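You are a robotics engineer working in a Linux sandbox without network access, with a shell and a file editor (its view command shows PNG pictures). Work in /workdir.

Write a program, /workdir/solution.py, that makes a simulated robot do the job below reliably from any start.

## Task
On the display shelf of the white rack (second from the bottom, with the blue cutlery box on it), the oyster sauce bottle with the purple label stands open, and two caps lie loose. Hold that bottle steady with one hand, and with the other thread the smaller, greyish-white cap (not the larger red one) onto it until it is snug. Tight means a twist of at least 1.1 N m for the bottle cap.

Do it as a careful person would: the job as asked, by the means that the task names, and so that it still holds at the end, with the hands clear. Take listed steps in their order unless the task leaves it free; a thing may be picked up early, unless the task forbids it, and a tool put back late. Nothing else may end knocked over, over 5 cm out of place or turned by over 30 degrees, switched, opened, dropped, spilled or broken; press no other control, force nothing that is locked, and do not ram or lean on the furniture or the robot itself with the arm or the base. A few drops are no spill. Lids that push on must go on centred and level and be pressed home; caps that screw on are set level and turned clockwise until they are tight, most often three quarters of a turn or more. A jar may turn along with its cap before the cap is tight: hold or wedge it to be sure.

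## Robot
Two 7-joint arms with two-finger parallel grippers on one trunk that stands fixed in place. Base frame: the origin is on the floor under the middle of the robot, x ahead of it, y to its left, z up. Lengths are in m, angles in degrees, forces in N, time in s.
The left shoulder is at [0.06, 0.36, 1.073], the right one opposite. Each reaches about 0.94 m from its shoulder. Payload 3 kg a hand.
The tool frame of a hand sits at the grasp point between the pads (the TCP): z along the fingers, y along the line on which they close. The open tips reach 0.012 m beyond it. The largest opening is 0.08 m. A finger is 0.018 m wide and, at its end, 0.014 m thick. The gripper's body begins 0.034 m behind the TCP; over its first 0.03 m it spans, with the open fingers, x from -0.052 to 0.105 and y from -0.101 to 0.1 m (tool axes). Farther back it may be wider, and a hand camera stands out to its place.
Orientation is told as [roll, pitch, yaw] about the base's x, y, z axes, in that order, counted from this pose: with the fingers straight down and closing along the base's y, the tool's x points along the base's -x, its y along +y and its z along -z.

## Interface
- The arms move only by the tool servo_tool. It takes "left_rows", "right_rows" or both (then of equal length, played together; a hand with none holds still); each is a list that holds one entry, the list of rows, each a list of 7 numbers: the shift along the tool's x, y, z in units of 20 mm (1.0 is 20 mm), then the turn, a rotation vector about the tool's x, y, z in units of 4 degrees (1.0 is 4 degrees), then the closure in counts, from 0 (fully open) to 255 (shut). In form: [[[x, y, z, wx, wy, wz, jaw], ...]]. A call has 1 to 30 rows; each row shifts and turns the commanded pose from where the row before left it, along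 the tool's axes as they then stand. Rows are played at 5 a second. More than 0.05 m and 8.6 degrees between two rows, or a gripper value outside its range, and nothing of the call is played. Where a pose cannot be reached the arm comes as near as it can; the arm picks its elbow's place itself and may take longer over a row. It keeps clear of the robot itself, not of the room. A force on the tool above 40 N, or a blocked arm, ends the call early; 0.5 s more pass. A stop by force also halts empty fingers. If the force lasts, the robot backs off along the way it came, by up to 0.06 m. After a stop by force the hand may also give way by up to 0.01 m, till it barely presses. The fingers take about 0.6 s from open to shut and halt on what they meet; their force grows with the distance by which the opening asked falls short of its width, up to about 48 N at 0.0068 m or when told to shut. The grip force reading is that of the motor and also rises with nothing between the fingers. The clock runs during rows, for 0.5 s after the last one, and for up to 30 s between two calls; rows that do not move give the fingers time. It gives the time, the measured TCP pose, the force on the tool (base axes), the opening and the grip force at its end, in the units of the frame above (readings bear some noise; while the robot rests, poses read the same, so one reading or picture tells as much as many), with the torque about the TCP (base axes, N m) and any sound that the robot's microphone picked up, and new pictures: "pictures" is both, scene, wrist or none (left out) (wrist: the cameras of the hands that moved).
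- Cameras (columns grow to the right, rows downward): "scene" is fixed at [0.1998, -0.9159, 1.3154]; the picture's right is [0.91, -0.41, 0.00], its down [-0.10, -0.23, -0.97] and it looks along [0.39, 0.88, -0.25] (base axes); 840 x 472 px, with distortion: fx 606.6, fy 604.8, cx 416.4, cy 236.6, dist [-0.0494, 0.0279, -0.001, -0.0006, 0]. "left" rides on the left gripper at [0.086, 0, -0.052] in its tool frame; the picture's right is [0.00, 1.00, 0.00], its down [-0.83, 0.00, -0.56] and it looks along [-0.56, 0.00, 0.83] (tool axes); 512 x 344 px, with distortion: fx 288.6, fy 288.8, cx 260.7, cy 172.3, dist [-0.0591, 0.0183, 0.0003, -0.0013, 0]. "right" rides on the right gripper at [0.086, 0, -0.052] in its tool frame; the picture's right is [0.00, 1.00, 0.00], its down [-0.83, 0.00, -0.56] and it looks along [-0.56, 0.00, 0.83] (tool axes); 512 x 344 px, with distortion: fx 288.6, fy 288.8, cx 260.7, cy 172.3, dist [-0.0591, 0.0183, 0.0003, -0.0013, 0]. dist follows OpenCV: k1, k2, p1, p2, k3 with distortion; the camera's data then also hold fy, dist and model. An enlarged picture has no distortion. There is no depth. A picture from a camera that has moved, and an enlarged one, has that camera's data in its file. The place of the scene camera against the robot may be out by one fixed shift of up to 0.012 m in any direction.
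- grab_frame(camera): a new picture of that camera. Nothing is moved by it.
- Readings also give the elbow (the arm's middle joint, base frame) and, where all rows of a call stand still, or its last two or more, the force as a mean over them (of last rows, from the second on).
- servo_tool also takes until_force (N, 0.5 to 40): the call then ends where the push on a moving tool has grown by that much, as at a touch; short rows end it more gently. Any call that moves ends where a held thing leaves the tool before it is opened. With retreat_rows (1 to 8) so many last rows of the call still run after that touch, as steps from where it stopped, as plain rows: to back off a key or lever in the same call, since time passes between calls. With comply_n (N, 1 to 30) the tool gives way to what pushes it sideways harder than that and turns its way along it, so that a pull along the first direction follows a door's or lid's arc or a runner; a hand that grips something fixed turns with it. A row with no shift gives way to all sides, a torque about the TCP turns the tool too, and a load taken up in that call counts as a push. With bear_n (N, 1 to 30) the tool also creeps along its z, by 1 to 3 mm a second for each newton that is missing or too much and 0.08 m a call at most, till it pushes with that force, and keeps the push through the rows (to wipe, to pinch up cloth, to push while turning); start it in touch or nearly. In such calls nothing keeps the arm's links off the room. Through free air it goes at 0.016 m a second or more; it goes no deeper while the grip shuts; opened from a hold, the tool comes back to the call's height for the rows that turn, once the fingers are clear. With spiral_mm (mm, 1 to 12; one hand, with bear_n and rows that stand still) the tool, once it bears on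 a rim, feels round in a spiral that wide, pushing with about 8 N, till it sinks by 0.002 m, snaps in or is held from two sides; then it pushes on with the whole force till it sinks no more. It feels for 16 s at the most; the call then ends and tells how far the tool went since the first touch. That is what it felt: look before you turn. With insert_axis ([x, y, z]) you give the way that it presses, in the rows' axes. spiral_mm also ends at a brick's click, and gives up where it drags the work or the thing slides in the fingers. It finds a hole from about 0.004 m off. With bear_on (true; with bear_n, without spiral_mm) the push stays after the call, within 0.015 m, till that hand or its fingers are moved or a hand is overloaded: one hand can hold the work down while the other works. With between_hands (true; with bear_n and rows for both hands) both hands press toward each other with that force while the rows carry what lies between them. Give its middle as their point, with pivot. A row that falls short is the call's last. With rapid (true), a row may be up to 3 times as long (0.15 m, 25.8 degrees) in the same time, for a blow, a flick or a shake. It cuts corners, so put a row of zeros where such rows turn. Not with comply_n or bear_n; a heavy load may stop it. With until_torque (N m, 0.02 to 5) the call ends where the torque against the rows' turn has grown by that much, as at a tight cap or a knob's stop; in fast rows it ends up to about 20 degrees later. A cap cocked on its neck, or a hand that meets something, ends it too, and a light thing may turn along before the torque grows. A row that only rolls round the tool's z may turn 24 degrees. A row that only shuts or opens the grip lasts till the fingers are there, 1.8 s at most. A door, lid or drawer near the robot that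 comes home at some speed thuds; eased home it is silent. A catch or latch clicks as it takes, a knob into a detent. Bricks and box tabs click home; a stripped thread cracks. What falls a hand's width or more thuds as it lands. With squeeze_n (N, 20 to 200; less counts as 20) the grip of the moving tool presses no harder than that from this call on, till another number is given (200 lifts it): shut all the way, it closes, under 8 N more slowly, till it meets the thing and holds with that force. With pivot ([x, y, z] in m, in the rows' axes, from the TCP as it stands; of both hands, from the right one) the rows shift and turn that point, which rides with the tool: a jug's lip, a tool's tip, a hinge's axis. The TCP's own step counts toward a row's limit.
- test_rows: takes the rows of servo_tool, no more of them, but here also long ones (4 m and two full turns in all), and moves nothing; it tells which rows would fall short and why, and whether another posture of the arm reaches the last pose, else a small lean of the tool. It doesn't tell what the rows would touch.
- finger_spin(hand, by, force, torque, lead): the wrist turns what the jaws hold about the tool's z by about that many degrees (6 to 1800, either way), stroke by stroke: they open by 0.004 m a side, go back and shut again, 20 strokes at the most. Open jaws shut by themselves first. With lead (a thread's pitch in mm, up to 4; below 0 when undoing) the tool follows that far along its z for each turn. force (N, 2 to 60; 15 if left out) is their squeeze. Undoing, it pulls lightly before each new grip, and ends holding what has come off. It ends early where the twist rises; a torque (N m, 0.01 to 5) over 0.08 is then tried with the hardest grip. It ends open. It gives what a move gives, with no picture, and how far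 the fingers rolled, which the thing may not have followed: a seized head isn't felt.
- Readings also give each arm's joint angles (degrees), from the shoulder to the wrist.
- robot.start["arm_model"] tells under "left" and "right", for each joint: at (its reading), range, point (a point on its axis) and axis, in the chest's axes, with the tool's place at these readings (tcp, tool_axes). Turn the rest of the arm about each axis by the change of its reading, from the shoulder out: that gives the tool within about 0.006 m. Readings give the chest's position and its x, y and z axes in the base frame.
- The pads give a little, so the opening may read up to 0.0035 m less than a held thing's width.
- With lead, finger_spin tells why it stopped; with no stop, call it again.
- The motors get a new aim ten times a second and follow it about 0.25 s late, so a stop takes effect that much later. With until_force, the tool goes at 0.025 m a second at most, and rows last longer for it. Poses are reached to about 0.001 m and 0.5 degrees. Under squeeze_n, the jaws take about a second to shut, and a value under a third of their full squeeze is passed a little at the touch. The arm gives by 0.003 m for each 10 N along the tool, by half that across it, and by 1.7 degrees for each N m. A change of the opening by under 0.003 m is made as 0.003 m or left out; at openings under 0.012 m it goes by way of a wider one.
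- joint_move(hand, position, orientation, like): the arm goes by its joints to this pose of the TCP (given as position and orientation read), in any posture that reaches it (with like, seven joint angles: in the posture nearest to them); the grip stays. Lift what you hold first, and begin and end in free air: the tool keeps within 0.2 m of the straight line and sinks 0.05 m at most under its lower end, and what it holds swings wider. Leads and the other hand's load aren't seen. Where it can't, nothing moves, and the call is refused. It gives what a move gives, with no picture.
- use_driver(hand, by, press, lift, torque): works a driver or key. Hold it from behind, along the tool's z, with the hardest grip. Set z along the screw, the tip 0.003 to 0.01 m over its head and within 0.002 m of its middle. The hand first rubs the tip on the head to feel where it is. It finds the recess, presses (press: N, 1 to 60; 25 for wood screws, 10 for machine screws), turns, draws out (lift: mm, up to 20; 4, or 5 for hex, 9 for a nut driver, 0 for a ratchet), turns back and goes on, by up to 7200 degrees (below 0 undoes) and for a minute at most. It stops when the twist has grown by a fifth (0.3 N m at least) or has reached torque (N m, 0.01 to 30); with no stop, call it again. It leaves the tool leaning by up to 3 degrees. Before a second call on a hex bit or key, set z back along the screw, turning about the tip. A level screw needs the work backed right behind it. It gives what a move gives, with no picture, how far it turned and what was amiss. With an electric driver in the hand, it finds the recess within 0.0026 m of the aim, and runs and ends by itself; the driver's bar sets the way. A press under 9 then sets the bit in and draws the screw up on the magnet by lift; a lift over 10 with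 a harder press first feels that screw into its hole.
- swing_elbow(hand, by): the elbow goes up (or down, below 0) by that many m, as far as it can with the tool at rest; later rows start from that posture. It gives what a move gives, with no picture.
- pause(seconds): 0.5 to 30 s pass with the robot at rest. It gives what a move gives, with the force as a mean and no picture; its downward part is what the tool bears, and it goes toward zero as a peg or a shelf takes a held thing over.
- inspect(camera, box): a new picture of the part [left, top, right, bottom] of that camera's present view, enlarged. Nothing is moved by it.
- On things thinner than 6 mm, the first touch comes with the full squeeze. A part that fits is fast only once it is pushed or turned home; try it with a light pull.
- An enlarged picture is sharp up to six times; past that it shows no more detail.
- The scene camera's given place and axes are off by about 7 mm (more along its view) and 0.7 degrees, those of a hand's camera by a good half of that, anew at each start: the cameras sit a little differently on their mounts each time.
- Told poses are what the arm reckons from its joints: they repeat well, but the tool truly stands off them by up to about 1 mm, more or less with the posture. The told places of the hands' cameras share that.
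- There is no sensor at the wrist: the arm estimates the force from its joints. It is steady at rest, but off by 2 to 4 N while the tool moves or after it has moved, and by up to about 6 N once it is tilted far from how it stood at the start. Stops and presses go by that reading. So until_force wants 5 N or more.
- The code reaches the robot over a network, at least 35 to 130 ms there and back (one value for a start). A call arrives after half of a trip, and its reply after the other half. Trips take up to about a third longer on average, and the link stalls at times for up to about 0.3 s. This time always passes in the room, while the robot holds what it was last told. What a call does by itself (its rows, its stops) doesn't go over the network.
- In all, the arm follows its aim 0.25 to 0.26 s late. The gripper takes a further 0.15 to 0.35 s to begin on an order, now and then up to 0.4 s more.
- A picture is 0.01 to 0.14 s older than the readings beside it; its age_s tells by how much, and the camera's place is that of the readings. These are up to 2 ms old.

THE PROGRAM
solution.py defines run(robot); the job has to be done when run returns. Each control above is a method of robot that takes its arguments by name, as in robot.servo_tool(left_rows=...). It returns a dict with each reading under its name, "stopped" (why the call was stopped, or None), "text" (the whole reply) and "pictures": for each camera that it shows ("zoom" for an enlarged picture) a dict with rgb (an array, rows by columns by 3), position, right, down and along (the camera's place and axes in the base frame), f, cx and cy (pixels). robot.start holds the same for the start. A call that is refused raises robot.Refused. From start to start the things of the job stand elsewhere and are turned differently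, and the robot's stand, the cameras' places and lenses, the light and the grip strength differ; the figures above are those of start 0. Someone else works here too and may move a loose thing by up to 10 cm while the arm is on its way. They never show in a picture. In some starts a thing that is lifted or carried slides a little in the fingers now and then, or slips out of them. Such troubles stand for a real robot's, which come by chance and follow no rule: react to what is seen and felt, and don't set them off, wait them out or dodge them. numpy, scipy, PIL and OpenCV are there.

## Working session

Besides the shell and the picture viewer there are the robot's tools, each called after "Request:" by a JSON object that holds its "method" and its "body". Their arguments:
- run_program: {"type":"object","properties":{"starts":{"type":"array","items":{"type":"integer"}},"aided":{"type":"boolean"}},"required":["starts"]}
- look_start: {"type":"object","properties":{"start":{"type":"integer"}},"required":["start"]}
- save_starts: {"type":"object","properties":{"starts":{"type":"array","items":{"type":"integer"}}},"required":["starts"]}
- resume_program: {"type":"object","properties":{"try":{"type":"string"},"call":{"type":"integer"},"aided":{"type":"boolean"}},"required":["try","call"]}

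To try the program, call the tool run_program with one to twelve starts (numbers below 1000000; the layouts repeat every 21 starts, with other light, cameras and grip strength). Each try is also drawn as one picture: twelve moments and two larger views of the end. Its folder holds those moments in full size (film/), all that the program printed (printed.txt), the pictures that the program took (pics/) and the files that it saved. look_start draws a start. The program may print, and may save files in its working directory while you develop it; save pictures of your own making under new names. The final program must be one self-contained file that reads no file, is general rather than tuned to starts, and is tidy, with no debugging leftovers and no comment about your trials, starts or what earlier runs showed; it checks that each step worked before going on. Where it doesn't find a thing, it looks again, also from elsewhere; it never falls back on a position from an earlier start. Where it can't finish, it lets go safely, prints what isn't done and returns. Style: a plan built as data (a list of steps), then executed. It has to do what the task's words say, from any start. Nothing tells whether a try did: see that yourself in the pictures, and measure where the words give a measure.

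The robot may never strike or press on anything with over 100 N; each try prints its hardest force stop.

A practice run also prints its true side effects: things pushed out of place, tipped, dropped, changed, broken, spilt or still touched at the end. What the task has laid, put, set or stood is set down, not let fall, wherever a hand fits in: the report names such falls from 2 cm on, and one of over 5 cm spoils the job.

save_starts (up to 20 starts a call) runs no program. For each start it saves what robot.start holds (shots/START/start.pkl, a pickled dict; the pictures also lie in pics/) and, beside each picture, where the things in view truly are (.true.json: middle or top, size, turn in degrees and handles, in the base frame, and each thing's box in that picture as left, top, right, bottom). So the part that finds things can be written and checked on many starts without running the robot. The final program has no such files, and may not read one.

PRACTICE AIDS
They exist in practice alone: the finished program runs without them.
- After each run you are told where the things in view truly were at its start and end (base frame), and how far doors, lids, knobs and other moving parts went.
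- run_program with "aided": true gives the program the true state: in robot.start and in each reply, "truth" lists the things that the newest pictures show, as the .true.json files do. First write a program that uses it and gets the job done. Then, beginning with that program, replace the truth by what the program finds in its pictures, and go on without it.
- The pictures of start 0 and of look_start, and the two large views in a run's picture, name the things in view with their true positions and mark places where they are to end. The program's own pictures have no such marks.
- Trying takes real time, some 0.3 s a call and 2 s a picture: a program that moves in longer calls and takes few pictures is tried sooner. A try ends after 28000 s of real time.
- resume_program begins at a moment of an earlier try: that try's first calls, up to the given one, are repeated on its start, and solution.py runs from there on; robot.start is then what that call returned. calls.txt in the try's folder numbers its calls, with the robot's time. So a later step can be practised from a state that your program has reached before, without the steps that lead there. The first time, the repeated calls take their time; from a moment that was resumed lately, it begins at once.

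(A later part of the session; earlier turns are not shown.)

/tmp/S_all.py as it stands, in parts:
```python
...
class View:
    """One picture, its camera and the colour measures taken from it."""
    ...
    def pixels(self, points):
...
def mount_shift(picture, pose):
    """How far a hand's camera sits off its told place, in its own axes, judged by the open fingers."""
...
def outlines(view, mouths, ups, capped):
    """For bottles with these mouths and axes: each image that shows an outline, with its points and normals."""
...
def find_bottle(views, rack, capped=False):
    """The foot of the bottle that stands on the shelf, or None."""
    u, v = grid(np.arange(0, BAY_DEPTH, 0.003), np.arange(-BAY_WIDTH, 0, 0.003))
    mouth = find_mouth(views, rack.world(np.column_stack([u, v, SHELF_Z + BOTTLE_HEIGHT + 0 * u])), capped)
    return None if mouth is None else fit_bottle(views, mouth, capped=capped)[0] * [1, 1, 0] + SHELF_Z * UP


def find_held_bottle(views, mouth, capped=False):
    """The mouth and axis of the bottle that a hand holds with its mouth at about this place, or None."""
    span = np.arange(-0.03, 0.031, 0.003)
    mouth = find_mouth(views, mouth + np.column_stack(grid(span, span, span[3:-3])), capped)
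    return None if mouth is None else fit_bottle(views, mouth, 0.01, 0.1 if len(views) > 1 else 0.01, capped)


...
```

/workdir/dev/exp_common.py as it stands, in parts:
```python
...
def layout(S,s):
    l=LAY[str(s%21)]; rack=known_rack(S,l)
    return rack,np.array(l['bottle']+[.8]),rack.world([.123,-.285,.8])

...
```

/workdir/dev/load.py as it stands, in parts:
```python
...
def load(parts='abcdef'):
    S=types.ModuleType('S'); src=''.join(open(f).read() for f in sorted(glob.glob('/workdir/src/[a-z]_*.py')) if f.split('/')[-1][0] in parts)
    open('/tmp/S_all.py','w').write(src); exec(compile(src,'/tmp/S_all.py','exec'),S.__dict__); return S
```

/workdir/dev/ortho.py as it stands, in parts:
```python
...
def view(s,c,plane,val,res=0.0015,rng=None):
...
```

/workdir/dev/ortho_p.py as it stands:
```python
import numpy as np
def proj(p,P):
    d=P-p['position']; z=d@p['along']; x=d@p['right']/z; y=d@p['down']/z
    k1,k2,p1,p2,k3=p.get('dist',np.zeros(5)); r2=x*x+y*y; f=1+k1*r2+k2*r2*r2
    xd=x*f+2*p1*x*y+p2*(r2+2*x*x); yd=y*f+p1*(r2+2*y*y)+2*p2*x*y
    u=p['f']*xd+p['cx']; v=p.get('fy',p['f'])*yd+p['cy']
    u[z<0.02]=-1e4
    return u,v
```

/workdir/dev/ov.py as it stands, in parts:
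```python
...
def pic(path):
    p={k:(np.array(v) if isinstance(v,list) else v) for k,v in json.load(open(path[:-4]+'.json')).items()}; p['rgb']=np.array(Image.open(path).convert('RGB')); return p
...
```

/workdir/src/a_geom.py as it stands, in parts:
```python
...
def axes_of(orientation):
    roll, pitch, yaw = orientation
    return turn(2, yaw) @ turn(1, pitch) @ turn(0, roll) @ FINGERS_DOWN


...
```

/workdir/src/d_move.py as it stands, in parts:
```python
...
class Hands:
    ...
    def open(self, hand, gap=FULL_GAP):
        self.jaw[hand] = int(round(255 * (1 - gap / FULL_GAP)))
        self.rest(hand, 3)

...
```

```bash
cd /workdir; cat src/d_move.py; cat dev/known.py dev/exp_common.py dev/sv.py dev/t8.py dev/tplan.py dev/load.py dev/mk.sh dev/m.py dev/ov.py
```

```text
# ---------------------------------------------------------------- driving the robot
class Hands:
    """The robot's controls, with the newest readings and each gripper's present order."""

    def __init__(self, robot):
        self.robot = robot
        self.now = dict(robot.start)
        self.jaw = {"left": 0, "right": 0}

    def call(self, control, **arguments):
        reply = getattr(self.robot, control)(**arguments)
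        self.now.update(reply)
        return reply

    def pose(self, hand):
        return np.array(self.now[hand + "_position"]), axes_of(self.now[hand + "_orientation"])

    def posture(self, hand):
        return np.array(self.now[hand + "_joint angles"])

    def gap(self, hand):
        return self.now[hand + "_finger_gap"]

    def force(self, hand):
        return np.array(self.now[hand + "_contact_force"])

    def play(self, hand, rows, **options):
        rows = [[float(value) for value in row] + [self.jaw[hand]] for row in rows]
        return self.call("servo_tool", **{hand + "_rows": [rows]}, **options)

    def move(self, hand, poses, step=0.02, swing=5.0, **options):
        """Moves the tool through poses in straight legs; tells why it was stopped, if it was."""
        trail = [self.pose(hand)]
        trail += sweep(trail + list(poses), step, swing)
        rows = [np.concatenate([r0.T @ (p1 - p0) / 0.02, np.degrees(rotvec(r0.T @ r1)) / 4])
                for (p0, r0), (p1, r1) in zip(trail, trail[1:])]
        for first in range(0, len(rows), 30):
            stopped = self.play(hand, rows[first:first + 30], **options)["stopped"]
            if stopped:
                return stopped
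        return None

    def rest(self, hand, rows=2, **options):
        return self.play(hand, np.zeros((rows, 6)), **options)

    def open(self, hand, gap=FULL_GAP):
        self.jaw[hand] = int(round(255 * (1 - gap / FULL_GAP)))
        self.rest(hand, 3)

    def shut(self, hand, squeeze=200):
        self.jaw[hand] = 255
        self.rest(hand, 5, squeeze_n=squeeze)
        return self.gap(hand)

    def jump(self, arm, q):
        """Goes by the joints to posture q, in short legs so that the way stays as planned."""
        start = self.posture(arm.hand)
        count = int(np.abs(q - start).max() / 50) + 1
        for k in range(1, count + 1):
            like = start + (q - start) * k / count
            place, axes = arm.tool(like)
            reply = self.call("joint_move", hand=arm.hand, position=place.tolist(),
                              orientation=orientation_of(axes), like=like.tolist())
            if reply["stopped"]:
                return reply["stopped"]
        return None
import json, pickle, numpy as np
LAY=json.load(open('/workdir/dev/layouts.json'))
LAY['14'].update(capv=0.13,bottle=[0.819,-0.136]); LAY['10'].update(bottle=[0.819,0.035])
def known_rack(S,l):
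    rack=S.Rack(l['yaw'],l['front'],l['capv']+0.285)
    c=rack.cells(); u,v,z=c[...,0],c[...,1]+0.285,c[...,2]
    t=(np.abs(u-.189)<.145)&(np.abs(v-.246)<.058)&(z<.878)
    a,b=np.array([.29,-.095]),np.array([.185,-.3]); p=np.stack([u,v],-1); s=np.clip((p-a)@(b-a)/((b-a)@(b-a)),0,1)
    t|=(np.linalg.norm(p-a-s[...,None]*(b-a),axis=-1)<.035)&(z<.868)
    for x,y,r,h in [(.153,-.406,.032,.1),(.161,-.479,.037,.147),(.164,-.545,.03,.11),(.26,-.7,.055,.23),(.073,-.28,.03,.022)]:
        t|=(np.hypot(u-x,v-y)<r)&(z<.8+h)
    rack.fill(t); return rack
def layout(S,s):
    l=LAY[str(s%21)]; rack=known_rack(S,l)
    return rack,np.array(l['bottle']+[.8]),rack.world([.123,-.285,.8])

# ======== dev only
import json, pickle, sys
sys.path.insert(0,'/workdir/dev')
np.set_printoptions(suppress=True,linewidth=200,precision=4)
LAY={'0': {'yaw': 0.0, 'front': 0.7470000000000001, 'capv': 0.030000000000000027, 'bottle': [0.799, 0.056], 'cap': [0.8700000000000001, 0.030000000000000027]}, '1': {'yaw': 0.0, 'front': 0.5470000000000002, 'capv': 0.030000000000000027, 'bottle': [0.801, 0.036], 'cap': [0.6700000000000002, 0.030000000000000027]}, '2': {'yaw': -45, 'front': 0.6470000000000001, 'capv': 0.08000000000000002, 'bottle': [0.456, -0.51], 'cap': [0.6010407640085655, -0.4879036790187178]}, '3': {'yaw': 0.0, 'front': 0.6970000000000001, 'capv': -0.12, 'bottle': [0.896, -0.035], 'cap': [0.8200000000000001, -0.12]}, '4': {'yaw': 0.0, 'front': 0.5970000000000001, 'capv': 0.030000000000000027, 'bottle': [0.696, -0.163], 'cap': [0.7200000000000001, 0.030000000000000027]}, '5': {'yaw': 0.0, 'front': 0.6470000000000001, 'capv': -0.07, 'bottle': [0.859, -0.056], 'cap': [0.7700000000000001, -0.07]}, '6': {'yaw': 0.0, 'front': 0.447, 'capv': 0.13, 'bottle': [0.516, 0.001], 'cap': [0.5700000000000001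, 0.13]}, '7': {'yaw': 0.0, 'front': 0.6970000000000001, 'capv': -0.12, 'bottle': [0.784, -0.048], 'cap': [0.8200000000000001, -0.12]}, '8': {'yaw': 0.0, 'front': 0.5970000000000001, 'capv': 0.08000000000000002, 'bottle': [0.954, 0.135], 'cap': [0.7200000000000001, 0.08000000000000002]}, '9': {'yaw': -45, 'front': 0.6470000000000001, 'capv': 0.23000000000000004, 'bottle': [0.868, -0.533], 'cap': [0.7071067811865477, -0.38183766184073564]}, '11': {'yaw': 0.0, 'front': 0.6970000000000001, 'capv': -0.020000000000000018, 'bottle': [0.858, 0.086], 'cap': [0.8200000000000001, -0.020000000000000018]}, '12': {'yaw': 0.0, 'front': 0.49700000000000005, 'capv': -0.020000000000000018, 'bottle': [0.779, 0.097], 'cap': [0.6200000000000001, -0.020000000000000018]}, '13': {'yaw': -45, 'front': 0.6970000000000001, 'capv': 0.030000000000000027, 'bottle': [0.632, -0.472], 'cap': [0.6010407640085654, -0.5586143571373725]}, '14': {'yaw': 0, 'front': 0.447, 'capv': 0.13, 'bottle': [0.819, -0.136]}, '15': {'yaw': 0.0, 'front': 0.447, 'capv': -0.07, 'bottle': [0.792, -0.066], 'cap': [0.5700000000000001, -0.07]}, '16': {'yaw': 0.0, 'front': 0.5470000000000002, 'capv': -0.07, 'bottle': [0.802, -0.007], 'cap': [0.6700000000000002, -0.07]}, '17': {'yaw': 0.0, 'front': 0.5470000000000002, 'capv': 0.030000000000000027, 'bottle': [0.571, -0.085], 'cap': [0.6700000000000002, 0.030000000000000027]}, '18': {'yaw': 0.0, 'front': 0.49700000000000005, 'capv': 0.18000000000000002, 'bottle': [0.872, -0.081], 'cap': [0.6200000000000001, 0.18000000000000002]}, '19': {'yaw': 0.0, 'front': 0.5470000000000002, 'capv': -0.07, 'bottle': [0.934, -0.132], 'cap': [0.6700000000000002, -0.07]}, '20': {'yaw': 0.0, 'front': 0.6970000000000001, 'capv': -0.020000000000000018, 'bottle': [0.738, -0.029], 'cap': [0.8200000000000001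, -0.020000000000000018]}, '10': {'yaw': 0, 'front': 0.497, 'capv': 0.03, 'bottle': [0.819, 0.035]}}
def known_rack(S,l):
    rack=S.Rack(l['yaw'],l['front'],l['capv']+0.285)
    c=rack.cells(); u,v,z=c[...,0],c[...,1]+0.285,c[...,2]
    t=(np.abs(u-.189)<.145)&(np.abs(v-.246)<.058)&(z<.878)
    a,b=np.array([.29,-.095]),np.array([.185,-.3]); p=np.stack([u,v],-1); s=np.clip((p-a)@(b-a)/((b-a)@(b-a)),0,1)
    t|=(np.linalg.norm(p-a-s[...,None]*(b-a),axis=-1)<.035)&(z<.868)
    for x,y,r,h in [(.153,-.406,.032,.1),(.161,-.479,.037,.147),(.164,-.545,.03,.11),(.26,-.7,.055,.23),(.073,-.28,.03,.022)]:
        t|=(np.hypot(u-x,v-y)<r)&(z<.8+h)
    rack.fill(t); return rack
def layout(S,s):
    l=LAY[str(s%21)]; rack=known_rack(S,l)
    return rack,np.array(l['bottle']+[.8]),rack.world([.123,-.285,.8])

class _S: pass
S=_S(); S.Rack=Rack
def find_layout(st):
    b=[t for t in st['truth'] if t['name']=='oyster sauce bottle' and t['centre'][2]<1][0]['centre']
    return min(LAY,key=lambda s:np.hypot(*(np.array(LAY[s].get('bottle',[9,9]))-b[:2])))
def truth(H,name):
    t=[t for t in H.now.get('truth',[]) if t['name']==name and t['centre'][2]<1.2]
    return t[0] if t else None
def tr(H,tag):
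    b,c=truth(H,'oyster sauce bottle'),truth(H,'bottle cap')
    print('  [%s] t=%.0f'%(tag,H.now['clock']),'bottle',b and (b['centre'],b['yaw'],b['tilt']),'cap',c and (c['centre'],c['yaw'],c['tilt']))
class Dev:
    def __init__(s,robot,lay=None):
        s.robot=robot; s.H=Hands(robot); s.arms={h:Arm(h,robot.start) for h in OTHER}
        s.rack,s.foot,s.cap=layout(S,lay if lay is not None else int(find_layout(robot.start))); s.P=Planner(s.arms,s.rack)
        for h in OTHER:
            if s.H.gap(h)<.07 and s.H.now[h+'_grip_force']>5: s.H.jaw[h]=255
    def show(s,tag,h,q=None):
        H=s.H; print(tag,H.pose(h)[0],H.now[h+'_orientation'],'gap',H.gap(h),'grip',H.now[h+'_grip_force'],'F',H.force(h),'T',H.now[h+'_torque'],H.now['stopped'],'' if q is None else 'qdev %.1f'%np.abs(H.posture(h)-q).max())
    def transit(s,h,q,extra=None):
        H=s.H; avoid=s.P.body(OTHER[h],H.posture(OTHER[h]))
        if extra: avoid=joined(avoid,extra)
        for v in s.P.route(h,H.posture(h),q,avoid)[1:]:
            r=H.jump(s.arms[h],v)
            if r: print('STOP',r)
        s.show('transit',h,q)
    def pic(s,cam,tag):
        s.H.call('grab_frame',camera=cam); tr(s.H,tag)
    def zoom(s,cam,p,size):
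        H=s.H; f=H.call('grab_frame',camera=cam)['pictures'][cam]; d=p-f['position']; z=d@f['along']
        u,v=f['cx']+f['f']*d@f['right']/z,f['cy']+f['f']*d@f['down']/z; r=size*f['f']/z; h,w=f['rgb'].shape[:2]
        try: H.call('inspect',camera=cam,box=[int(max(0,u-r)),int(max(0,v-r)),int(min(w,u+r)),int(min(h,v+r))])
        except s.robot.Refused as e: print(e)
    def text(s):
        print('   >>',' | '.join(l for l in s.H.now['text'].split('\n') if not l.startswith(('left_','right_','chest','clock'))))
    def line(s,tag,A,B):
        H=s.H; b,c=truth(H,'oyster sauce bottle'),truth(H,'bottle cap')
        print('%-6s'%tag,H.pose(A)[0],'o',H.now[A+'_orientation'],'gap',H.gap(A),'F',H.force(A),'Tz %.2f / %.2f'%(H.now[A+'_torque'][2],H.now[B+'_torque'][2]),'Bz %.4f'%H.pose(B)[0][2],'| b',b and (b['centre'],b['yaw'],b['tilt']),'c',c and (c['centre'],c['yaw'],c['tilt']))
    def sound(s):
        for l in s.H.now['text'].split('\n'):
            if not l.startswith(('left_','right_','chest','clock','left joints','right joints')): print('   >>',l[:150])
import glob,pickle,numpy as np,sys
from load import load; from known import *
np.set_printoptions(suppress=True,linewidth=200,precision=1)
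def survey(S,s):
    d=pickle.load(open(sorted(glob.glob(f'/workdir/runs/*_start{s}/survey.pkl'))[-1],'rb'))
    d['views']=[S.View(x['picture'],d['shifts'][x['hand']]) for x in d['shots']]
    d['first']=[S.View(d['start']['pictures'][h],d['shifts'][h]) for h in S.OTHER]
    l=LAY[str(s%21)]
    if s%21==10: l['capv']=-.02
    d['l']=l; d['true']=layout(S,s); return d
from sv import *
import time
from ov import pic
np.set_printoptions(precision=2)
S=load('abc')
for s in (21,27,30,35,41):
    d=survey(S,s); kr,foot,cap=d['true']; rack=S.Rack(d['yaw'],d['front'],d['l']['capv']+.28); t=time.time()
    f=S.find_bottle(d['views'],rack); t1=time.time(); c=S.find_cap(d['views'],rack)
    print(s,(f-foot)*1000,(c-cap)*1000,'%.1f %.1f'%(t1-t,time.time()-t1))
st=pickle.load(open('/workdir/shots/5/start.pkl','rb'))
sh={h:S.mount_shift(st['pictures'][h],(np.array(st[h+'_position']),S.axes_of(st[h+'_orientation']))) for h in S.OTHER}
V=lambda f:S.View(pic('/workdir/runs/'+f+'.png'),sh[f.split('_')[-1]])
rack=layout(S,5)[0]
print((S.find_bottle([V('008_start5/pics/015_right')],rack)-[.859,-.056,.8])*1000)
for f in ('008_start5/pics/033_right','008_start5/pics/026_left','009_start5/pics/055_right'):
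    t=time.time(); m,u=S.find_held_bottle([V(f)],np.array([.45,.101,1.02])); print((m-[.45,.101,1.02])*1000,np.degrees(u[:2]),time.time()-t)
for f in ('008_start5/pics/040_right','009_start5/pics/044_right'):
    t=time.time(); c=S.find_cap([V(f)],rack,np.array([.75,-.06,.8])); print((c-[.736,-.053,.8])*1000,time.time()-t)
import time,sys,pickle,numpy as np
from load import load; from known import *
S=load('ab')
for s in (map(int,sys.argv[1:]) if len(sys.argv)>1 else range(21)):
    st=pickle.load(open(f'../shots/{s}/start.pkl','rb'))
    arms={h:S.Arm(h,st) for h in S.OTHER}; rack,foot,cap=layout(S,s); P=S.Planner(arms,rack)
    t=time.time(); T=P.teamwork(foot,cap); dt=time.time()-t
    if T is None: print(s,'NONE %.1fs'%dt,[(h,len(P.exits(h,foot)),len(P.any_cap_ways(h,cap))) for h in arms],flush=True); continue
    print(s,'%.1fs %s %.2f'%(dt,T.worker[0],T.score),T.bench.round(2),'carry %.2f yaw %.0f>%.0f dip %d legs %d'%(T.carry.score,S.bearing(T.carry.poses[0][1][:,2]),T.carry.yaw,T.carry.dip,len(T.carry.poses)),T.carry.trail[0].round().astype(int),'hold %.2f %.0f'%(T.hold.score,T.hold.yaw),'screw %.2f cap %.2f dip %d'%(T.screw.score,T.cap.score,T.cap.dip),flush=True)
import glob,types,sys
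def load(parts='abcdef'):
    S=types.ModuleType('S'); src=''.join(open(f).read() for f in sorted(glob.glob('/workdir/src/[a-z]_*.py')) if f.split('/')[-1][0] in parts)
    open('/tmp/S_all.py','w').write(src); exec(compile(src,'/tmp/S_all.py','exec'),S.__dict__); return S
#!/bin/bash
# usage: mk.sh expfile
cd /workdir; cat src/[a-d]_*.py dev/exp_common.py dev/$1 > solution.py
import sys
from PIL import Image, ImageDraw
import numpy as np
def mont(files,out,cols=2,scale=1.0,gain=1.3):
    ims=[]
    for f in files:
        im=Image.open(f).convert('RGB')
        im=Image.fromarray(np.clip(np.asarray(im)*gain,0,255).astype('u1'))
        im=im.resize((int(im.width*scale),int(im.height*scale)),Image.LANCZOS); ImageDraw.Draw(im).text((3,3),f.split('/')[-1],fill=(255,255,0)); ims.append(im)
    w=max(i.width for i in ims); rows=[ims[i:i+cols] for i in range(0,len(ims),cols)]
    W=Image.new('RGB',(max(sum(i.width for i in r) for r in rows),sum(max(i.height for i in r) for r in rows))); y=0
    for r in rows:
        x=0
        for i in r: W.paste(i,(x,y)); x+=i.width
        y+=max(i.height for i in r)
    W.save(out)
if __name__=='__main__': mont(sys.argv[3:],'dev/m.png',int(sys.argv[1]),float(sys.argv[2]))
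import sys; sys.path.insert(0,'/workdir/dev')
from load import load; import pickle, numpy as np, cv2, json
from PIL import Image
from ortho_p import proj
def pic(path):
    p={k:(np.array(v) if isinstance(v,list) else v) for k,v in json.load(open(path[:-4]+'.json')).items()}; p['rgb']=np.array(Image.open(path).convert('RGB')); return p
def ov(S,arms,p,qs,k=1):
    im=np.clip(p['rgb']*1.2,0,255).astype('u1').copy(); im=cv2.resize(im,None,fx=k,fy=k)
    for h,q in qs.items():
        c=arms[h].balls(np.array(q)); u,v=proj(p,c); d=(c-p['position'])@p['along']
        for ui,vi,di,r,l in zip(u,v,d,S.BALL_RADIUS,S.BALL_LINK):
            if di>.12: cv2.circle(im,(int(k*ui),int(k*vi)),int(k*p['f']*r/di),[(255,255,255),(255,0,0),(0,255,0),(0,0,255),(255,255,0),(255,0,255),(0,255,255)][l],1)
    return im
if __name__=='__main__':
    S=load('ab'); st=pickle.load(open('/workdir/shots/5/start.pkl','rb')); arms={h:S.Arm(h,st) for h in S.OTHER}
    q={'right':[5.0, 36.4, 7.6, 101.9, 113.9, 65.2, 36.0]}
    a=ov(S,arms,pic('/workdir/runs/007_start5/pics/019_scene.png'),q,1.5); b=ov(S,arms,pic('/workdir/runs/007_start5/pics/021_left.png'),q,2.46)
    w=min(a.shape[1],b.shape[1]); Image.fromarray(np.vstack([a[:,:w],b[:,:w]])).save('/workdir/dev/m.png')
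```

```bash
cd /workdir/dev; sed -i 's/rack.fill(t); return rack/rack.fill(t,rack.world([.123,-.285,.8])); return rack/' known.py exp_common.py; sed -i 's/cap %.2f dip %d/cap %.2f quarter %d/; s/T.cap.dip/T.cap.quarter/' tplan.py; python3 t8.py; python3 tplan.py
```

```text
   cap votes 2.25 next 1.82 of 6
21 [-1.43  0.81  0.  ] [-2.11 -2.21  0.  ] 0.2 0.3
   cap votes 3.47 next 1.70 of 6
27 [-1.23 -2.22  0.  ] [-0.44 -2.48  0.  ] 0.1 0.3
   cap votes 4.20 next 1.09 of 6
30 [-7.42  0.97  0.  ] [-2.12  2.12  0.  ] 0.1 0.3
   cap votes 4.00 next 0.92 of 6
35 [-1.77 -2.88  0.  ] [-6. -3.  0.] 0.2 0.3
   cap votes 2.64 next 1.20 of 6
41 [-0.02  1.25  0.  ] [-2.  6.  0.] 0.2 0.3
[-19.33 -13.7    0.  ]
[-1.24 -0.6   0.15] [0.99 0.79] 0.05006289482116699
[ 0.07 -7.79 12.12] [0.15 1.53] 0.05208539962768555
[  0.16 -13.17  -7.36] [-0.04 -0.06] 0.04638195037841797
   cap votes 0.90 next 0.06 of 1
[-0.5  1.   0. ] 0.0411527156829834
   cap votes 0.78 next 0.07 of 1
[ 1.  -0.5  0. ] 0.04154825210571289
0 0.7s l 0.69 [ 0.55 -0.1   0.84] carry 1.15 yaw -46>-113 dip 10 legs 5 [ 10  39  11  92 132  36  29] hold 1.15 68 screw 0.98 cap 0.69 quarter 0
1 2.8s r 0.78 [0.4  0.1  0.84] carry 1.09 yaw 40>84 dip 20 legs 7 [ -21   85   74   73 -136   12 -121] hold 1.13 -97 screw 0.94 cap 0.78 quarter 90
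2 1.5s r 0.55 [0.55 0.   0.84] carry 0.62 yaw -3>46 dip 40 legs 5 [  41  -47  -86  156 -135   11 -103] hold 1.15 -66 screw 0.97 cap 0.55 quarter 90
3 1.4s r 0.78 [0.5  0.   0.84] carry 0.95 yaw 39>89 dip 0 legs 7 [ -9  75  60  55 115  15   5] hold 1.15 -79 screw 0.87 cap 0.78 quarter 90
4 1.5s r 0.78 [0.45 0.1  0.84] carry 1.14 yaw -7>60 dip 30 legs 5 [ -50   54   78  124 -133   60  -73] hold 1.15 -84 screw 0.91 cap 0.78 quarter 90
5 1.8s r 0.78 [0.45 0.1  0.84] carry 0.83 yaw 75>120 dip 0 legs 6 [-25  88  77  65  22  36  71] hold 1.15 -84 screw 0.91 cap 0.78 quarter 90
6 1.4s r 0.69 [0.3  0.2  0.84] carry 0.69 yaw 8>77 dip 30 legs 5 [ -35   30   81  137 -123   55  -55] hold 0.75 -94 screw 0.96 cap 0.78 quarter 90
7 1.2s r 0.78 [0.5  0.   0.84] carry 1.14 yaw 41>109 dip 0 legs 5 [-15  47  42  96 143  38  -1] hold 1.15 -79 screw 0.87 cap 0.78 quarter -90
8 1.6s l 0.73 [ 0.45 -0.1   0.84] carry 0.73 yaw -32>-100 dip 20 legs 8 [ 34  74 -44  47 126  29  89] hold 1.15 84 screw 0.93 cap 0.78 quarter 90
9 3.9s r 0.42 [0.5  0.   0.84] carry 0.42 yaw -24>109 dip 20 legs 8 [ 38  82 -72  76 141  11 113] hold 1.15 -79 screw 0.87 cap 0.78 quarter 90
10 4.0s l 0.66 [ 0.3  -0.1   0.84] carry 0.66 yaw -23>-112 dip 30 legs 7 [ 67  63 -56  81 124  20 101] hold 1.14 117 screw 0.93 cap 0.77 quarter 0
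11 1.7s r 0.73 [0.5  0.   0.84] carry 0.88 yaw 41>109 dip 0 legs 6 [ 15  67  27  49 141  22  11] hold 1.15 -79 screw 0.87 cap 0.73 quarter 0
12 3.5s r 0.78 [0.35 0.1  0.84] carry 0.97 yaw 50>88 dip 20 legs 7 [ -13   86   70   68 -112    4 -145] hold 0.96 -92 screw 0.85 cap 0.78 quarter 90
13 1.4s r 0.69 [ 0.6  -0.1   0.84] carry 0.83 yaw 19>36 dip 20 legs 5 [-100   79   76  125 -146    5 -121] hold 1.15 -80 screw 0.98 cap 0.69 quarter -90
14 2.3s r 0.38 [0.3  0.2  0.84] carry 0.38 yaw 10>77 dip 30 legs 10 [ -43   92   88   98 -144   50 -115] hold 0.75 -94 screw 0.96 cap 0.78 quarter 90
15 3.2s r 0.67 [0.3  0.1  0.84] carry 0.69 yaw 28>72 dip 20 legs 8 [ -39   87   81   93 -152   27 -109] hold 0.77 -97 screw 0.93 cap 0.67 quarter 90
16 3.3s r 0.78 [0.4  0.   0.84] carry 0.96 yaw 31>77 dip 20 legs 7 [ -28   85   78   83 -149   23 -109] hold 1.15 -87 screw 0.98 cap 0.78 quarter 90
17 1.6s r 0.78 [0.4  0.1  0.84] carry 1.15 yaw 40>64 dip 30 legs 5 [ -62   68   82  134 -144   27 -103] hold 1.13 -97 screw 0.94 cap 0.78 quarter 90
18 3.3s r 0.56 [0.3  0.2  0.84] carry 0.56 yaw -11>97 dip 30 legs 10 [  62   75  -63   76   40    9 -151] hold 1.04 -104 screw 0.96 cap 0.78 quarter 90
19 2.1s r 0.54 [0.4  0.   0.84] carry 0.54 yaw 63>117 dip 10 legs 8 [-18  90  78  46   3  35  89] hold 1.15 -87 screw 0.98 cap 0.78 quarter 90
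20 0.9s r 0.73 [0.5  0.   0.84] carry 1.15 yaw 62>89 dip 20 legs 5 [-36  72  74 109  10  -6  95] hold 1.15 -79 screw 0.87 cap 0.73 quarter 0
```

```bash
cd /workdir/dev; cat exp5.py exp1.py exp2.py exp3.py exp4.py exp6.py; ls ../runs/016_start33 ../runs/016_start33/pics; cat ../runs/016_start33/printed.txt | head -50
```

```text
def run(robot):
    H=Hands(robot); arms={h:Arm(h,robot.start) for h in OTHER}
    shifts={h:mount_shift(robot.start['pictures'][h],H.pose(h))[0] for h in OTHER}
    views=[View(robot.start['pictures'][h],shifts[h]) for h in OTHER]
    yaw=find_yaw(views); front,_=find_front(views+[View(robot.start['pictures']['scene'],fingers=False)],yaw)
    rack=Rack(yaw,front,5.0); P=Planner(arms,rack)
    out=dict(start={k:v for k,v in robot.start.items()},shots=[],yaw=yaw,front=front,shifts=shifts)
    for h,v,look in [('left',.42,1),('right',-.08,1),('right',-.25,1),('right',-.42,1),('left',.08,1),('left',.25,1),('left',.42,0)]:
        avoid=P.body(OTHER[h],H.posture(OTHER[h]))
        u,dv,dip=grid([-.10,-.14,-.18],[0,.04,.08,.12,.16],[72,66])
        dv=dv*np.sign(v if abs(v)<.3 else -v)
        places=np.stack([front+u,v+dv,1.2+0*u],-1)@rack.axes.T
        axes=aimed(yaw-45*(v+dv),dip)@turn(2,180)
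        q,which=arms[h].postures(places,axes)
        if not len(q): print(h,v,'none'); continue
        sc=P.score(h,q,avoid)
        rank=np.minimum(sc,1)-.003*np.abs(q-H.posture(h)).sum(-1)/2-2*np.abs(dv[which])+2*(u[which]+.1)-.01*(72-dip[which])
        rank=np.where(sc>.5,rank,-99)
        i=rank.argmax()
        if rank[i]<-50: print(h,v,'no room'); continue
        r=P.route(h,H.posture(h),q[i],avoid)
        print(h,v,'sc %.2f'%sc[i],u[which[i]],dv[which[i]],dip[which[i]],q[i].round(),r and len(r))
        if r is None: continue
        for w in r[1:]:
            s=H.jump(arms[h],w)
            if s: print('STOP',s)
        if look:
            rep=H.call('grab_frame',camera=h)
            out['shots'].append(dict(hand=h,picture=rep['pictures'][h],truth=rep.get('truth'),pose=H.pose(h),q={k:H.posture(k) for k in OTHER}))
    out['q']={k:H.posture(k) for k in OTHER}
    pickle.dump(out,open('survey.pkl','wb')); print('t',H.now['clock'])
def run(robot):
    H=Hands(robot); st=robot.start; arms={h:Arm(h,st) for h in OTHER}
    rack,foot,cap=layout(S,int(find_layout(st))); P=Planner(arms,rack); T=P.teamwork(foot,cap)
    A,B=T.worker,T.holder; c=T.carry
    print(A,T.score,T.bench,'dip',c.dip,'cap dip',T.cap.dip)
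    def show(tag,h,q=None):
        print(tag,H.pose(h)[0],'gap',H.gap(h),'grip',H.now[h+'_grip_force'],'F',H.force(h),'T',H.now[h+'_torque'],H.now['stopped'],'' if q is None else 'qdev %.1f'%np.abs(H.posture(h)-q).max())
    def transit(h,q,extra=None):
        avoid=P.body(OTHER[h],H.posture(OTHER[h]))
        if extra: avoid=joined(avoid,extra)
        for v in P.route(h,H.posture(h),q,avoid)[1:]: 
            r=H.jump(arms[h],v)
            if r: print('STOP',r)
        show('transit',h,q)
    def pic(cam,tag):
        H.call('grab_frame',camera=cam); tr(H,tag)
    def zoom(cam,p,size):
        f=H.call('grab_frame',camera=cam)['pictures'][cam]; d=p-f['position']; z=d@f['along']
        u,v=f['cx']+f['f']*d@f['right']/z,f['cy']+f['f']*d@f['down']/z; r=size*f['f']/z; h,w=f['rgb'].shape[:2]
        try: H.call('inspect',camera=cam,box=[int(max(0,u-r)),int(max(0,v-r)),int(min(w,u+r)),int(min(h,v+r))])
        except robot.Refused as e: print(e)
    zoom('scene',foot+.09*UP,.11)
    transit(B,T.hold.away[-1]); transit(A,c.trail[-1])
    H.move(A,c.poses[:1:-1]); show('pre',A); pic(A,'pre')
    b=truth(H,'oyster sauce bottle'); 
    if b and np.linalg.norm(np.array(b['centre'][:2])-foot[:2])>.003: print('BOTTLE MOVED'); return
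    H.move(A,[c.poses[1],c.poses[0]],step=.01); show('at',A,c.trail[0]); pic(A,'at')
    H.shut(A); show('shut',A); pic(A,'shut')
    H.move(A,[c.poses[1]],step=.005); show('lift',A); pic(A,'lift')
    H.move(A,c.poses[2:]); show('bench',A,c.trail[-1]); pic(A,'bench'); pic(B,'bench')
    H.move(B,[T.hold.pose],step=.01); show('B at',B,T.hold.q)
    H.shut(B); show('B shut',B); show('A',A); pic(A,'both')
    H.open(A); show('B alone',B); H.move(A,[backed(c.poses[-1],STAND_OFF)]); pic(A,'released')
    bb=bottle_balls(T.bench)
    w=T.cap
    transit(A,w.trail[-1],bb); H.move(A,w.poses[-2:0:-1]); pic(A,'over cap')
    t=truth(H,'bottle cap')
    if t and np.linalg.norm(np.array(t['centre'][:2])-cap[:2])>.003: print('CAP MOVED'); return
    H.move(A,[w.poses[0]],step=.01); H.shut(A,20); show('cap',A); pic(A,'cap shut')
    H.move(A,w.poses[1:]); pic(A,'cap out'); show('cap out',A,w.trail[-1])
    transit(A,T.screw.q,bb); pic(A,'hover'); zoom(A,T.bench+.19*UP,.05); zoom('scene',T.bench+.17*UP,.1)
    print('calls so far; A',A,'bench',T.bench.tolist(), 'carry end',c.trail[-1].tolist())
def run(robot):
    H=Hands(robot)
    print(H.now['text'])
    print(H.posture('right').tolist())
    print([k for k in robot.start])
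    f=H.call('grab_frame',camera='scene')
    H.call('inspect',camera='scene',box=[250,0,650,300])
    H.call('grab_frame',camera='left');H.call('grab_frame',camera='right')
def run(robot):
    D=Dev(robot,5); H=D.H; P=D.P; A,B='right','left'; bench=np.array([.45,.101,.839])
    cap=np.array([.736,-.053,.8]); holding=P.body(B,H.posture(B)); bb=bottle_balls(bench)
    p,r=H.pose(A); g=(cap*[1,1,0]+CAP_GRIP_Z*UP,r)
    H.move(A,[raised(g,.035)]); D.pic(A,'over'); H.move(A,[g],step=.01); H.shut(A,20); D.show('cap',A); D.pic(A,'cap shut')
    H.move(A,[raised(g,.035),(np.array([.517,-.06,.85]),r),(np.array([.517,-.06,.93]),r)]); D.pic(A,'out')
    screw=P.screwing(A,bench,holding)
    D.transit(A,screw.q,bb); D.pic(A,'hover'); D.zoom(A,bench+.19*UP,.05); D.zoom('scene',bench+.19*UP,.07); D.pic(B,'B')
    p,r=H.pose(A); H.move(A,[(p-.025*UP,r)],step=.01); D.pic(A,'hover2'); D.zoom('scene',bench+.19*UP,.07);D.show('hover2',A)
def run(robot):
    D=Dev(robot,5); H=D.H; P=D.P; A,B='right','left'; bench=np.array([.45,.101,.839])
    D.pic(A,'s'); D.line('start',A,B)
    for k in range(2):
        H.play(A,[[0,0,0,0,0,2]]*6); D.sound(); D.line('m%d'%k,A,B)
    for k in range(2):
        H.play(A,[[0,0,0,0,0,6]]*2); D.sound(); D.line('f%d'%k,A,B)
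    for k in range(2):
        try: H.play(A,[[0,0,0,0,0,6.4]]*2,rapid=True); D.sound(); D.line('r%d'%k,A,B)
        except robot.Refused as e: print(e)
def run(robot):
    D=Dev(robot,5); H=D.H; A,B='right','left'
    D.pic(A,'start'); p,r=H.pose(A); hb=H.pose(B)
    for dx,dy,tilt in [(0,0,0),(2,0,0),(-2,0,0),(0,2,0),(0,-2,0),(3.5,0,0),(0,-3.5,0),(0,0,4)]:
        rr=r@turn(1,tilt); q=p+r@[dx/1000,dy/1000,.007]-rr@[0,0,.007]
        H.move(A,[(q,rr),(q-.009*UP,rr)],step=.005); t=H.now['clock']
        H.rest(A,3,bear_n=8,spiral_mm=4); s=H.now['stopped']; txt=[l for l in H.now['text'].split('\n') if not l.startswith(('left_','right_','chest','clock','right joints','left joints'))]
        b,c=truth(H,'oyster sauce bottle'),truth(H,'bottle cap')
        print(dx,dy,tilt,'%.1fs'%(H.now['clock']-t),'tcp',H.pose(A)[0],'F',H.force(A),'B',H.pose(B)[0],'b',b['centre'],'cap-bottle',np.array(c['centre'])-b['centre'],'tilts',b['tilt'],c['tilt'],'cap-tcp',np.array(c['centre'])-H.pose(A)[0],s,txt)
        pp,r2=H.pose(A); H.move(A,[(pp+.015*UP,r2),(q,rr)],step=.005)
../runs/016_start33:
calls.txt
film
film.png
pics
printed.txt
solution.py
survey.pkl

../runs/016_start33/pics:
000_left.json
000_left.png
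000_right.json
000_right.png
000_scene.json
000_scene.png
002_left.json
002_left.png
004_right.json
004_right.png
007_right.json
007_right.png
009_right.json
009_right.png
011_left.json
011_left.png
013_left.json
013_left.png
left 0.42 sc 1.77 -0.1 -0.0 72 [  3. -52. -13. 147.  -2.  67. -25.] 2
STOP stopped (left hand): the force on the tool passed its limit at 42 N (the readings are from after the stop); the commanded pose is now the measured one
right -0.08 sc 1.75 -0.1 -0.0 72 [ 22. -33.  18. 134.  -1.  62.  35.] 2
right -0.25 sc 1.76 -0.1 -0.0 72 [ 13. -49.   4. 147.   2.  64.   5.] 2
right -0.42 sc 1.77 -0.1 0.0 72 [  3. -52. -13. 147.  -2.  67. -25.] 2
left 0.08 sc 1.75 -0.1 0.0 72 [ 22. -33.  18. 134.  -1.  62.  35.] 2
left 0.25 sc 1.76 -0.1 0.0 72 [ 13. -49.   4. 147.   2.  64.   5.] 2
left 0.42 sc 1.77 -0.1 -0.0 72 [  3. -52. -13. 147.  -2.  67. -25.] 2
t 12.3
```

View /workdir/start0/pics/000_scene.png

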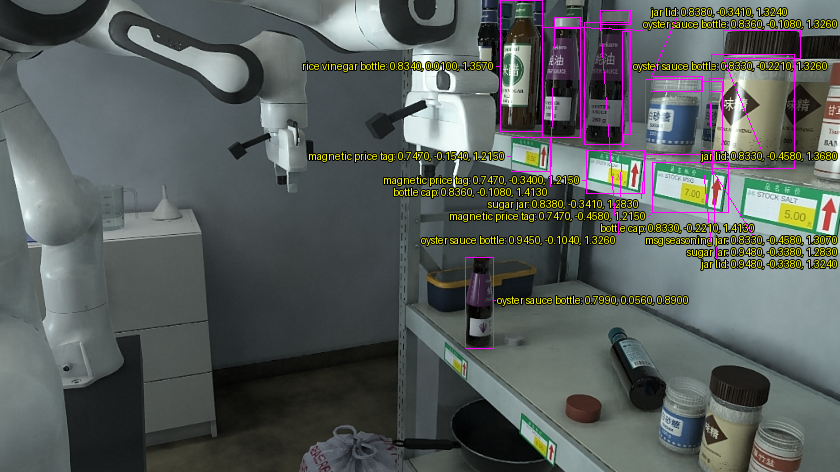

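```bash
cd /workdir; head -20 runs/008_start5/printed.txt; cat runs/008_start5/calls.txt | head -40; python3 dev/m.py 2 1.3 runs/008_start5/pics/015_right.png runs/008_start5/pics/026_left.png runs/009_start5/pics/055_right.png runs/008_start5/pics/033_right.png
```

```text
right 0.8309539311427366 [0.45 0.1  0.84] dip 0 cap dip 90
transit [0.4389 0.2024 0.8993] gap 0.08 grip 0.0 F [-3.   1.1 -1.4] T [-0.16, -0.11, -0.17] None qdev 3.2
transit [0.4494 0.0966 1.0104] gap 0.08 grip 0.0 F [ 2.3 -0.2 -3. ] T [-0.02, 0.1, 0.16] None qdev 4.2
pre [ 0.8223 -0.0849  0.9826] gap 0.08 grip 0.2 F [-2.2  0.  -1.4] T [-0.27, 0.0, -0.14] None 
  [pre] t=22 bottle ([0.859, -0.056, 0.89], 44.0, 0) cap ([0.77, -0.07, 0.807], -90.0, 0)
at [ 0.8567 -0.0581  0.9713] gap 0.08 grip 0.2 F [ 1.5  0.9 -0.4] T [-0.25, 0.21, -0.01] None qdev 3.8
  [at] t=24 bottle ([0.859, -0.056, 0.89], 44.0, 0) cap ([0.77, -0.07, 0.807], -90.0, 0)
shut [ 0.8567 -0.0581  0.9714] gap 0.0317 grip 45.0 F [ 1.4  0.8 -0.4] T [-0.31, 0.17, -0.03] None 
  [shut] t=27 bottle ([0.859, -0.056, 0.891], 44.0, 0) cap ([0.77, -0.07, 0.807], -90.0, 0)
lift [ 0.8563 -0.0581  0.9809] gap 0.0317 grip 44.9 F [ 1.  -0.7 -6.9] T [-0.15, 0.03, -0.06] None 
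  [lift] t=28 bottle ([0.858, -0.056, 0.9], 45.0, 0) cap ([0.77, -0.07, 0.807], -90.0, 0)
bench [0.4498 0.0983 1.0097] gap 0.0317 grip 45.1 F [ 2.  -2.1 -5.1] T [-0.08, 0.04, 0.13] None qdev 4.3
  [bench] t=34 bottle ([0.45, 0.101, 0.929], 85.0, 0) cap ([0.736, -0.053, 0.807], -115.0, 0)
  [bench] t=34 bottle ([0.45, 0.101, 0.929], 85.0, 0) cap ([0.736, -0.053, 0.807], -115.0, 0)
B at [0.4498 0.103  0.8998] gap 0.08 grip 0.1 F [-1.9  1.6 -0.4] T [-0.5, -0.04, -0.42] None qdev 4.5
B shut [0.4496 0.103  0.8998] gap 0.052 grip 45.0 F [-1.5  1.3 -1.3] T [-0.56, -0.04, -0.39] None 
A [0.4496 0.098  1.0101] gap 0.0317 grip 45.1 F [ 1.2 -2.5 -4.5] T [-0.12, 0.01, 0.09] None 
  [both] t=40 bottle ([0.45, 0.1, 0.929], 85.0, 1) cap ([0.736, -0.053, 0.807], -115.0, 0)
B alone [0.4497 0.1029 0.8992] gap 0.052 grip 45.0 F [-2.2  0.6 -1. ] T [-0.51, -0.08, -0.3] None 
  [released] t=43 bottle ([0.45, 0.1, 0.929], 85.0, 1) cap ([0.736, -0.053, 0.807], -115.0, 0)
1 1.9 s grab_frame
2 2.0 s inspect
3 3.8 s joint_move
4 5.5 s joint_move
5 7.2 s joint_move
6 8.9 s joint_move
7 10.6 s joint_move
8 12.5 s joint_move
9 14.4 s joint_move
10 16.2 s joint_move
11 22.0 s servo_tool
12 22.1 s grab_frame
13 24.1 s servo_tool
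14 24.2 s grab_frame
15 26.8 s servo_tool
16 26.9 s grab_frame
17 28.2 s servo_tool
18 28.3 s grab_frame
19 34.5 s servo_tool
20 34.6 s grab_frame
21 34.7 s grab_frame
22 37.3 s servo_tool
23 39.5 s servo_tool
24 39.6 s grab_frame
25 41.4 s servo_tool
26 43.3 s servo_tool
27 43.4 s grab_frame
28 45.2 s joint_move
29 47.0 s joint_move
30 48.7 s joint_move
31 53.1 s servo_tool
32 53.2 s grab_frame
```

View /workdir/dev/m.png

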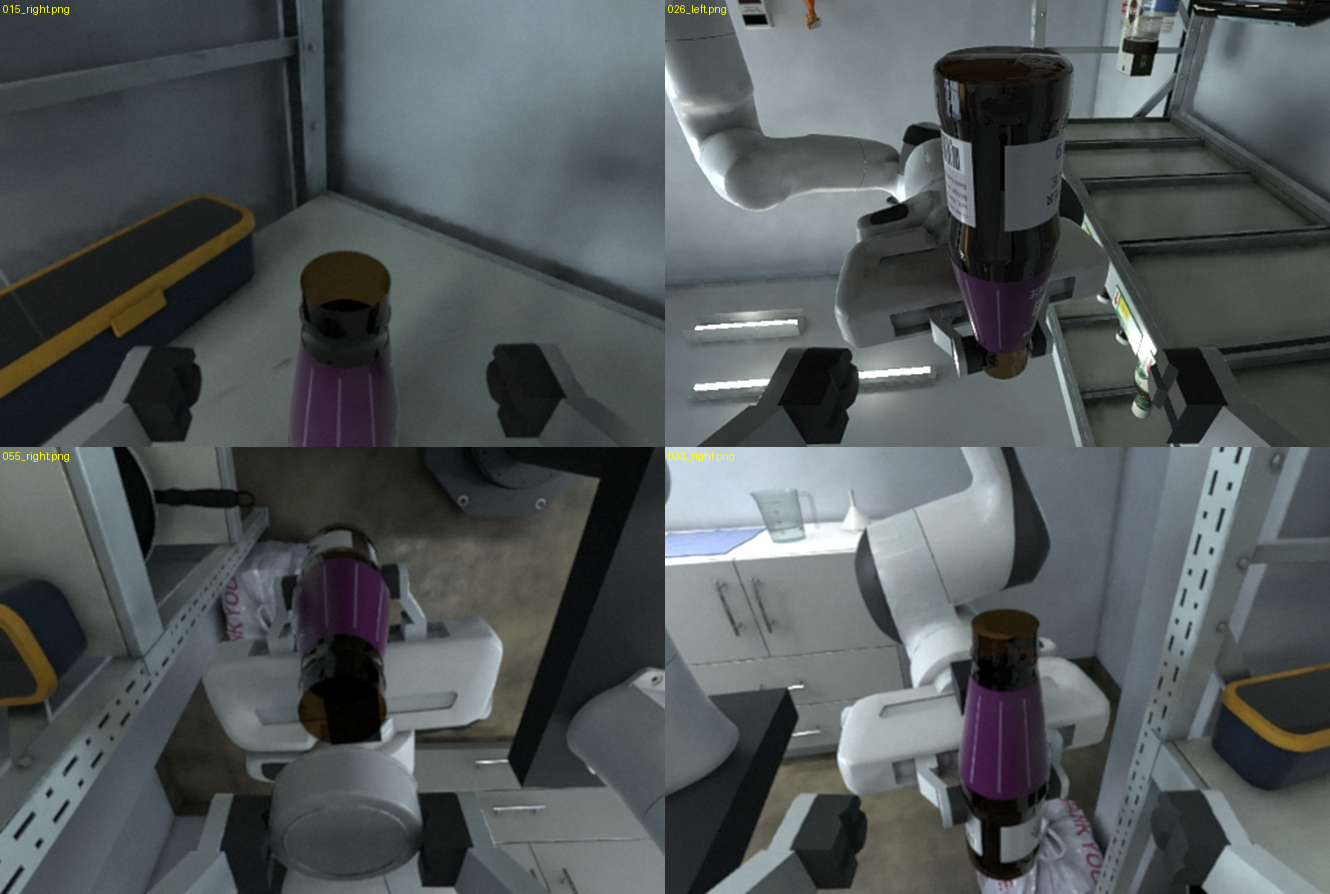

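```bash
cd /workdir/dev; cat > draw.py <<'E'
import numpy as np, cv2
from PIL import Image
def draw(S,view,mouths,k=2,gain=1.5,ups=None):
    im=cv2.resize(np.clip(view.rgb*gain,0,255).astype('u1'),None,fx=k,fy=k,interpolation=cv2.INTER_CUBIC)
    for i,(m,col) in enumerate(zip(mouths,[(0,255,0),(255,0,0),(0,255,255)])):
        for _,pts,_ in S.outlines(view,np.array(m),S.UP if ups is None else ups[i],False):
            for p in view.pixels(pts):
                if np.isfinite(p).all(): cv2.circle(im,tuple(((p+.5)*k-.5).round().astype(int).tolist()),1,col,-1)
    return im
def save(ims,cols=2):
    rows=[np.hstack(ims[i:i+cols]+[np.zeros_like(ims[0])]*(cols-len(ims[i:i+cols]))) for i in range(0,len(ims),cols)]
    Image.fromarray(np.vstack(rows)).save('/workdir/dev/m.png')
E
cat > t9.py <<'E'
from sv import *
from ov import pic
from draw import *
S=load('abc')
st=pickle.load(open('/workdir/shots/5/start.pkl','rb'))
sh={h:S.mount_shift(st['pictures'][h],(np.array(st[h+'_position']),S.axes_of(st[h+'_orientation']))) for h in S.OTHER}
V=lambda f:S.View(pic('/workdir/runs/'+f+'.png'),sh[f.split('_')[-1]])
rack=layout(S,5)[0]; ims=[]
v=V('008_start5/pics/015_right'); f=S.find_bottle([v],rack); ims.append(draw(S,v,[np.array([.859,-.056,.981]),f+.181*S.UP],1.5))
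for f in ('008_start5/pics/033_right','008_start5/pics/026_left','009_start5/pics/055_right'):
    v=V(f); m,u=S.find_held_bottle([v],np.array([.45,.101,1.02])); print((m-[.45,.101,1.02])*1000,np.degrees(u[:2])); ims.append(draw(S,v,[[.45,.101,1.02],m],1.5,ups=[S.UP,u]))
save(ims)
E
python3 t9.py
```

```text
[-1.2 -0.6  0.1] [1.  0.8]
[ 0.1 -7.8 12.1] [0.2 1.5]
[  0.2 -13.2  -7.4] [-0.  -0.1]
```

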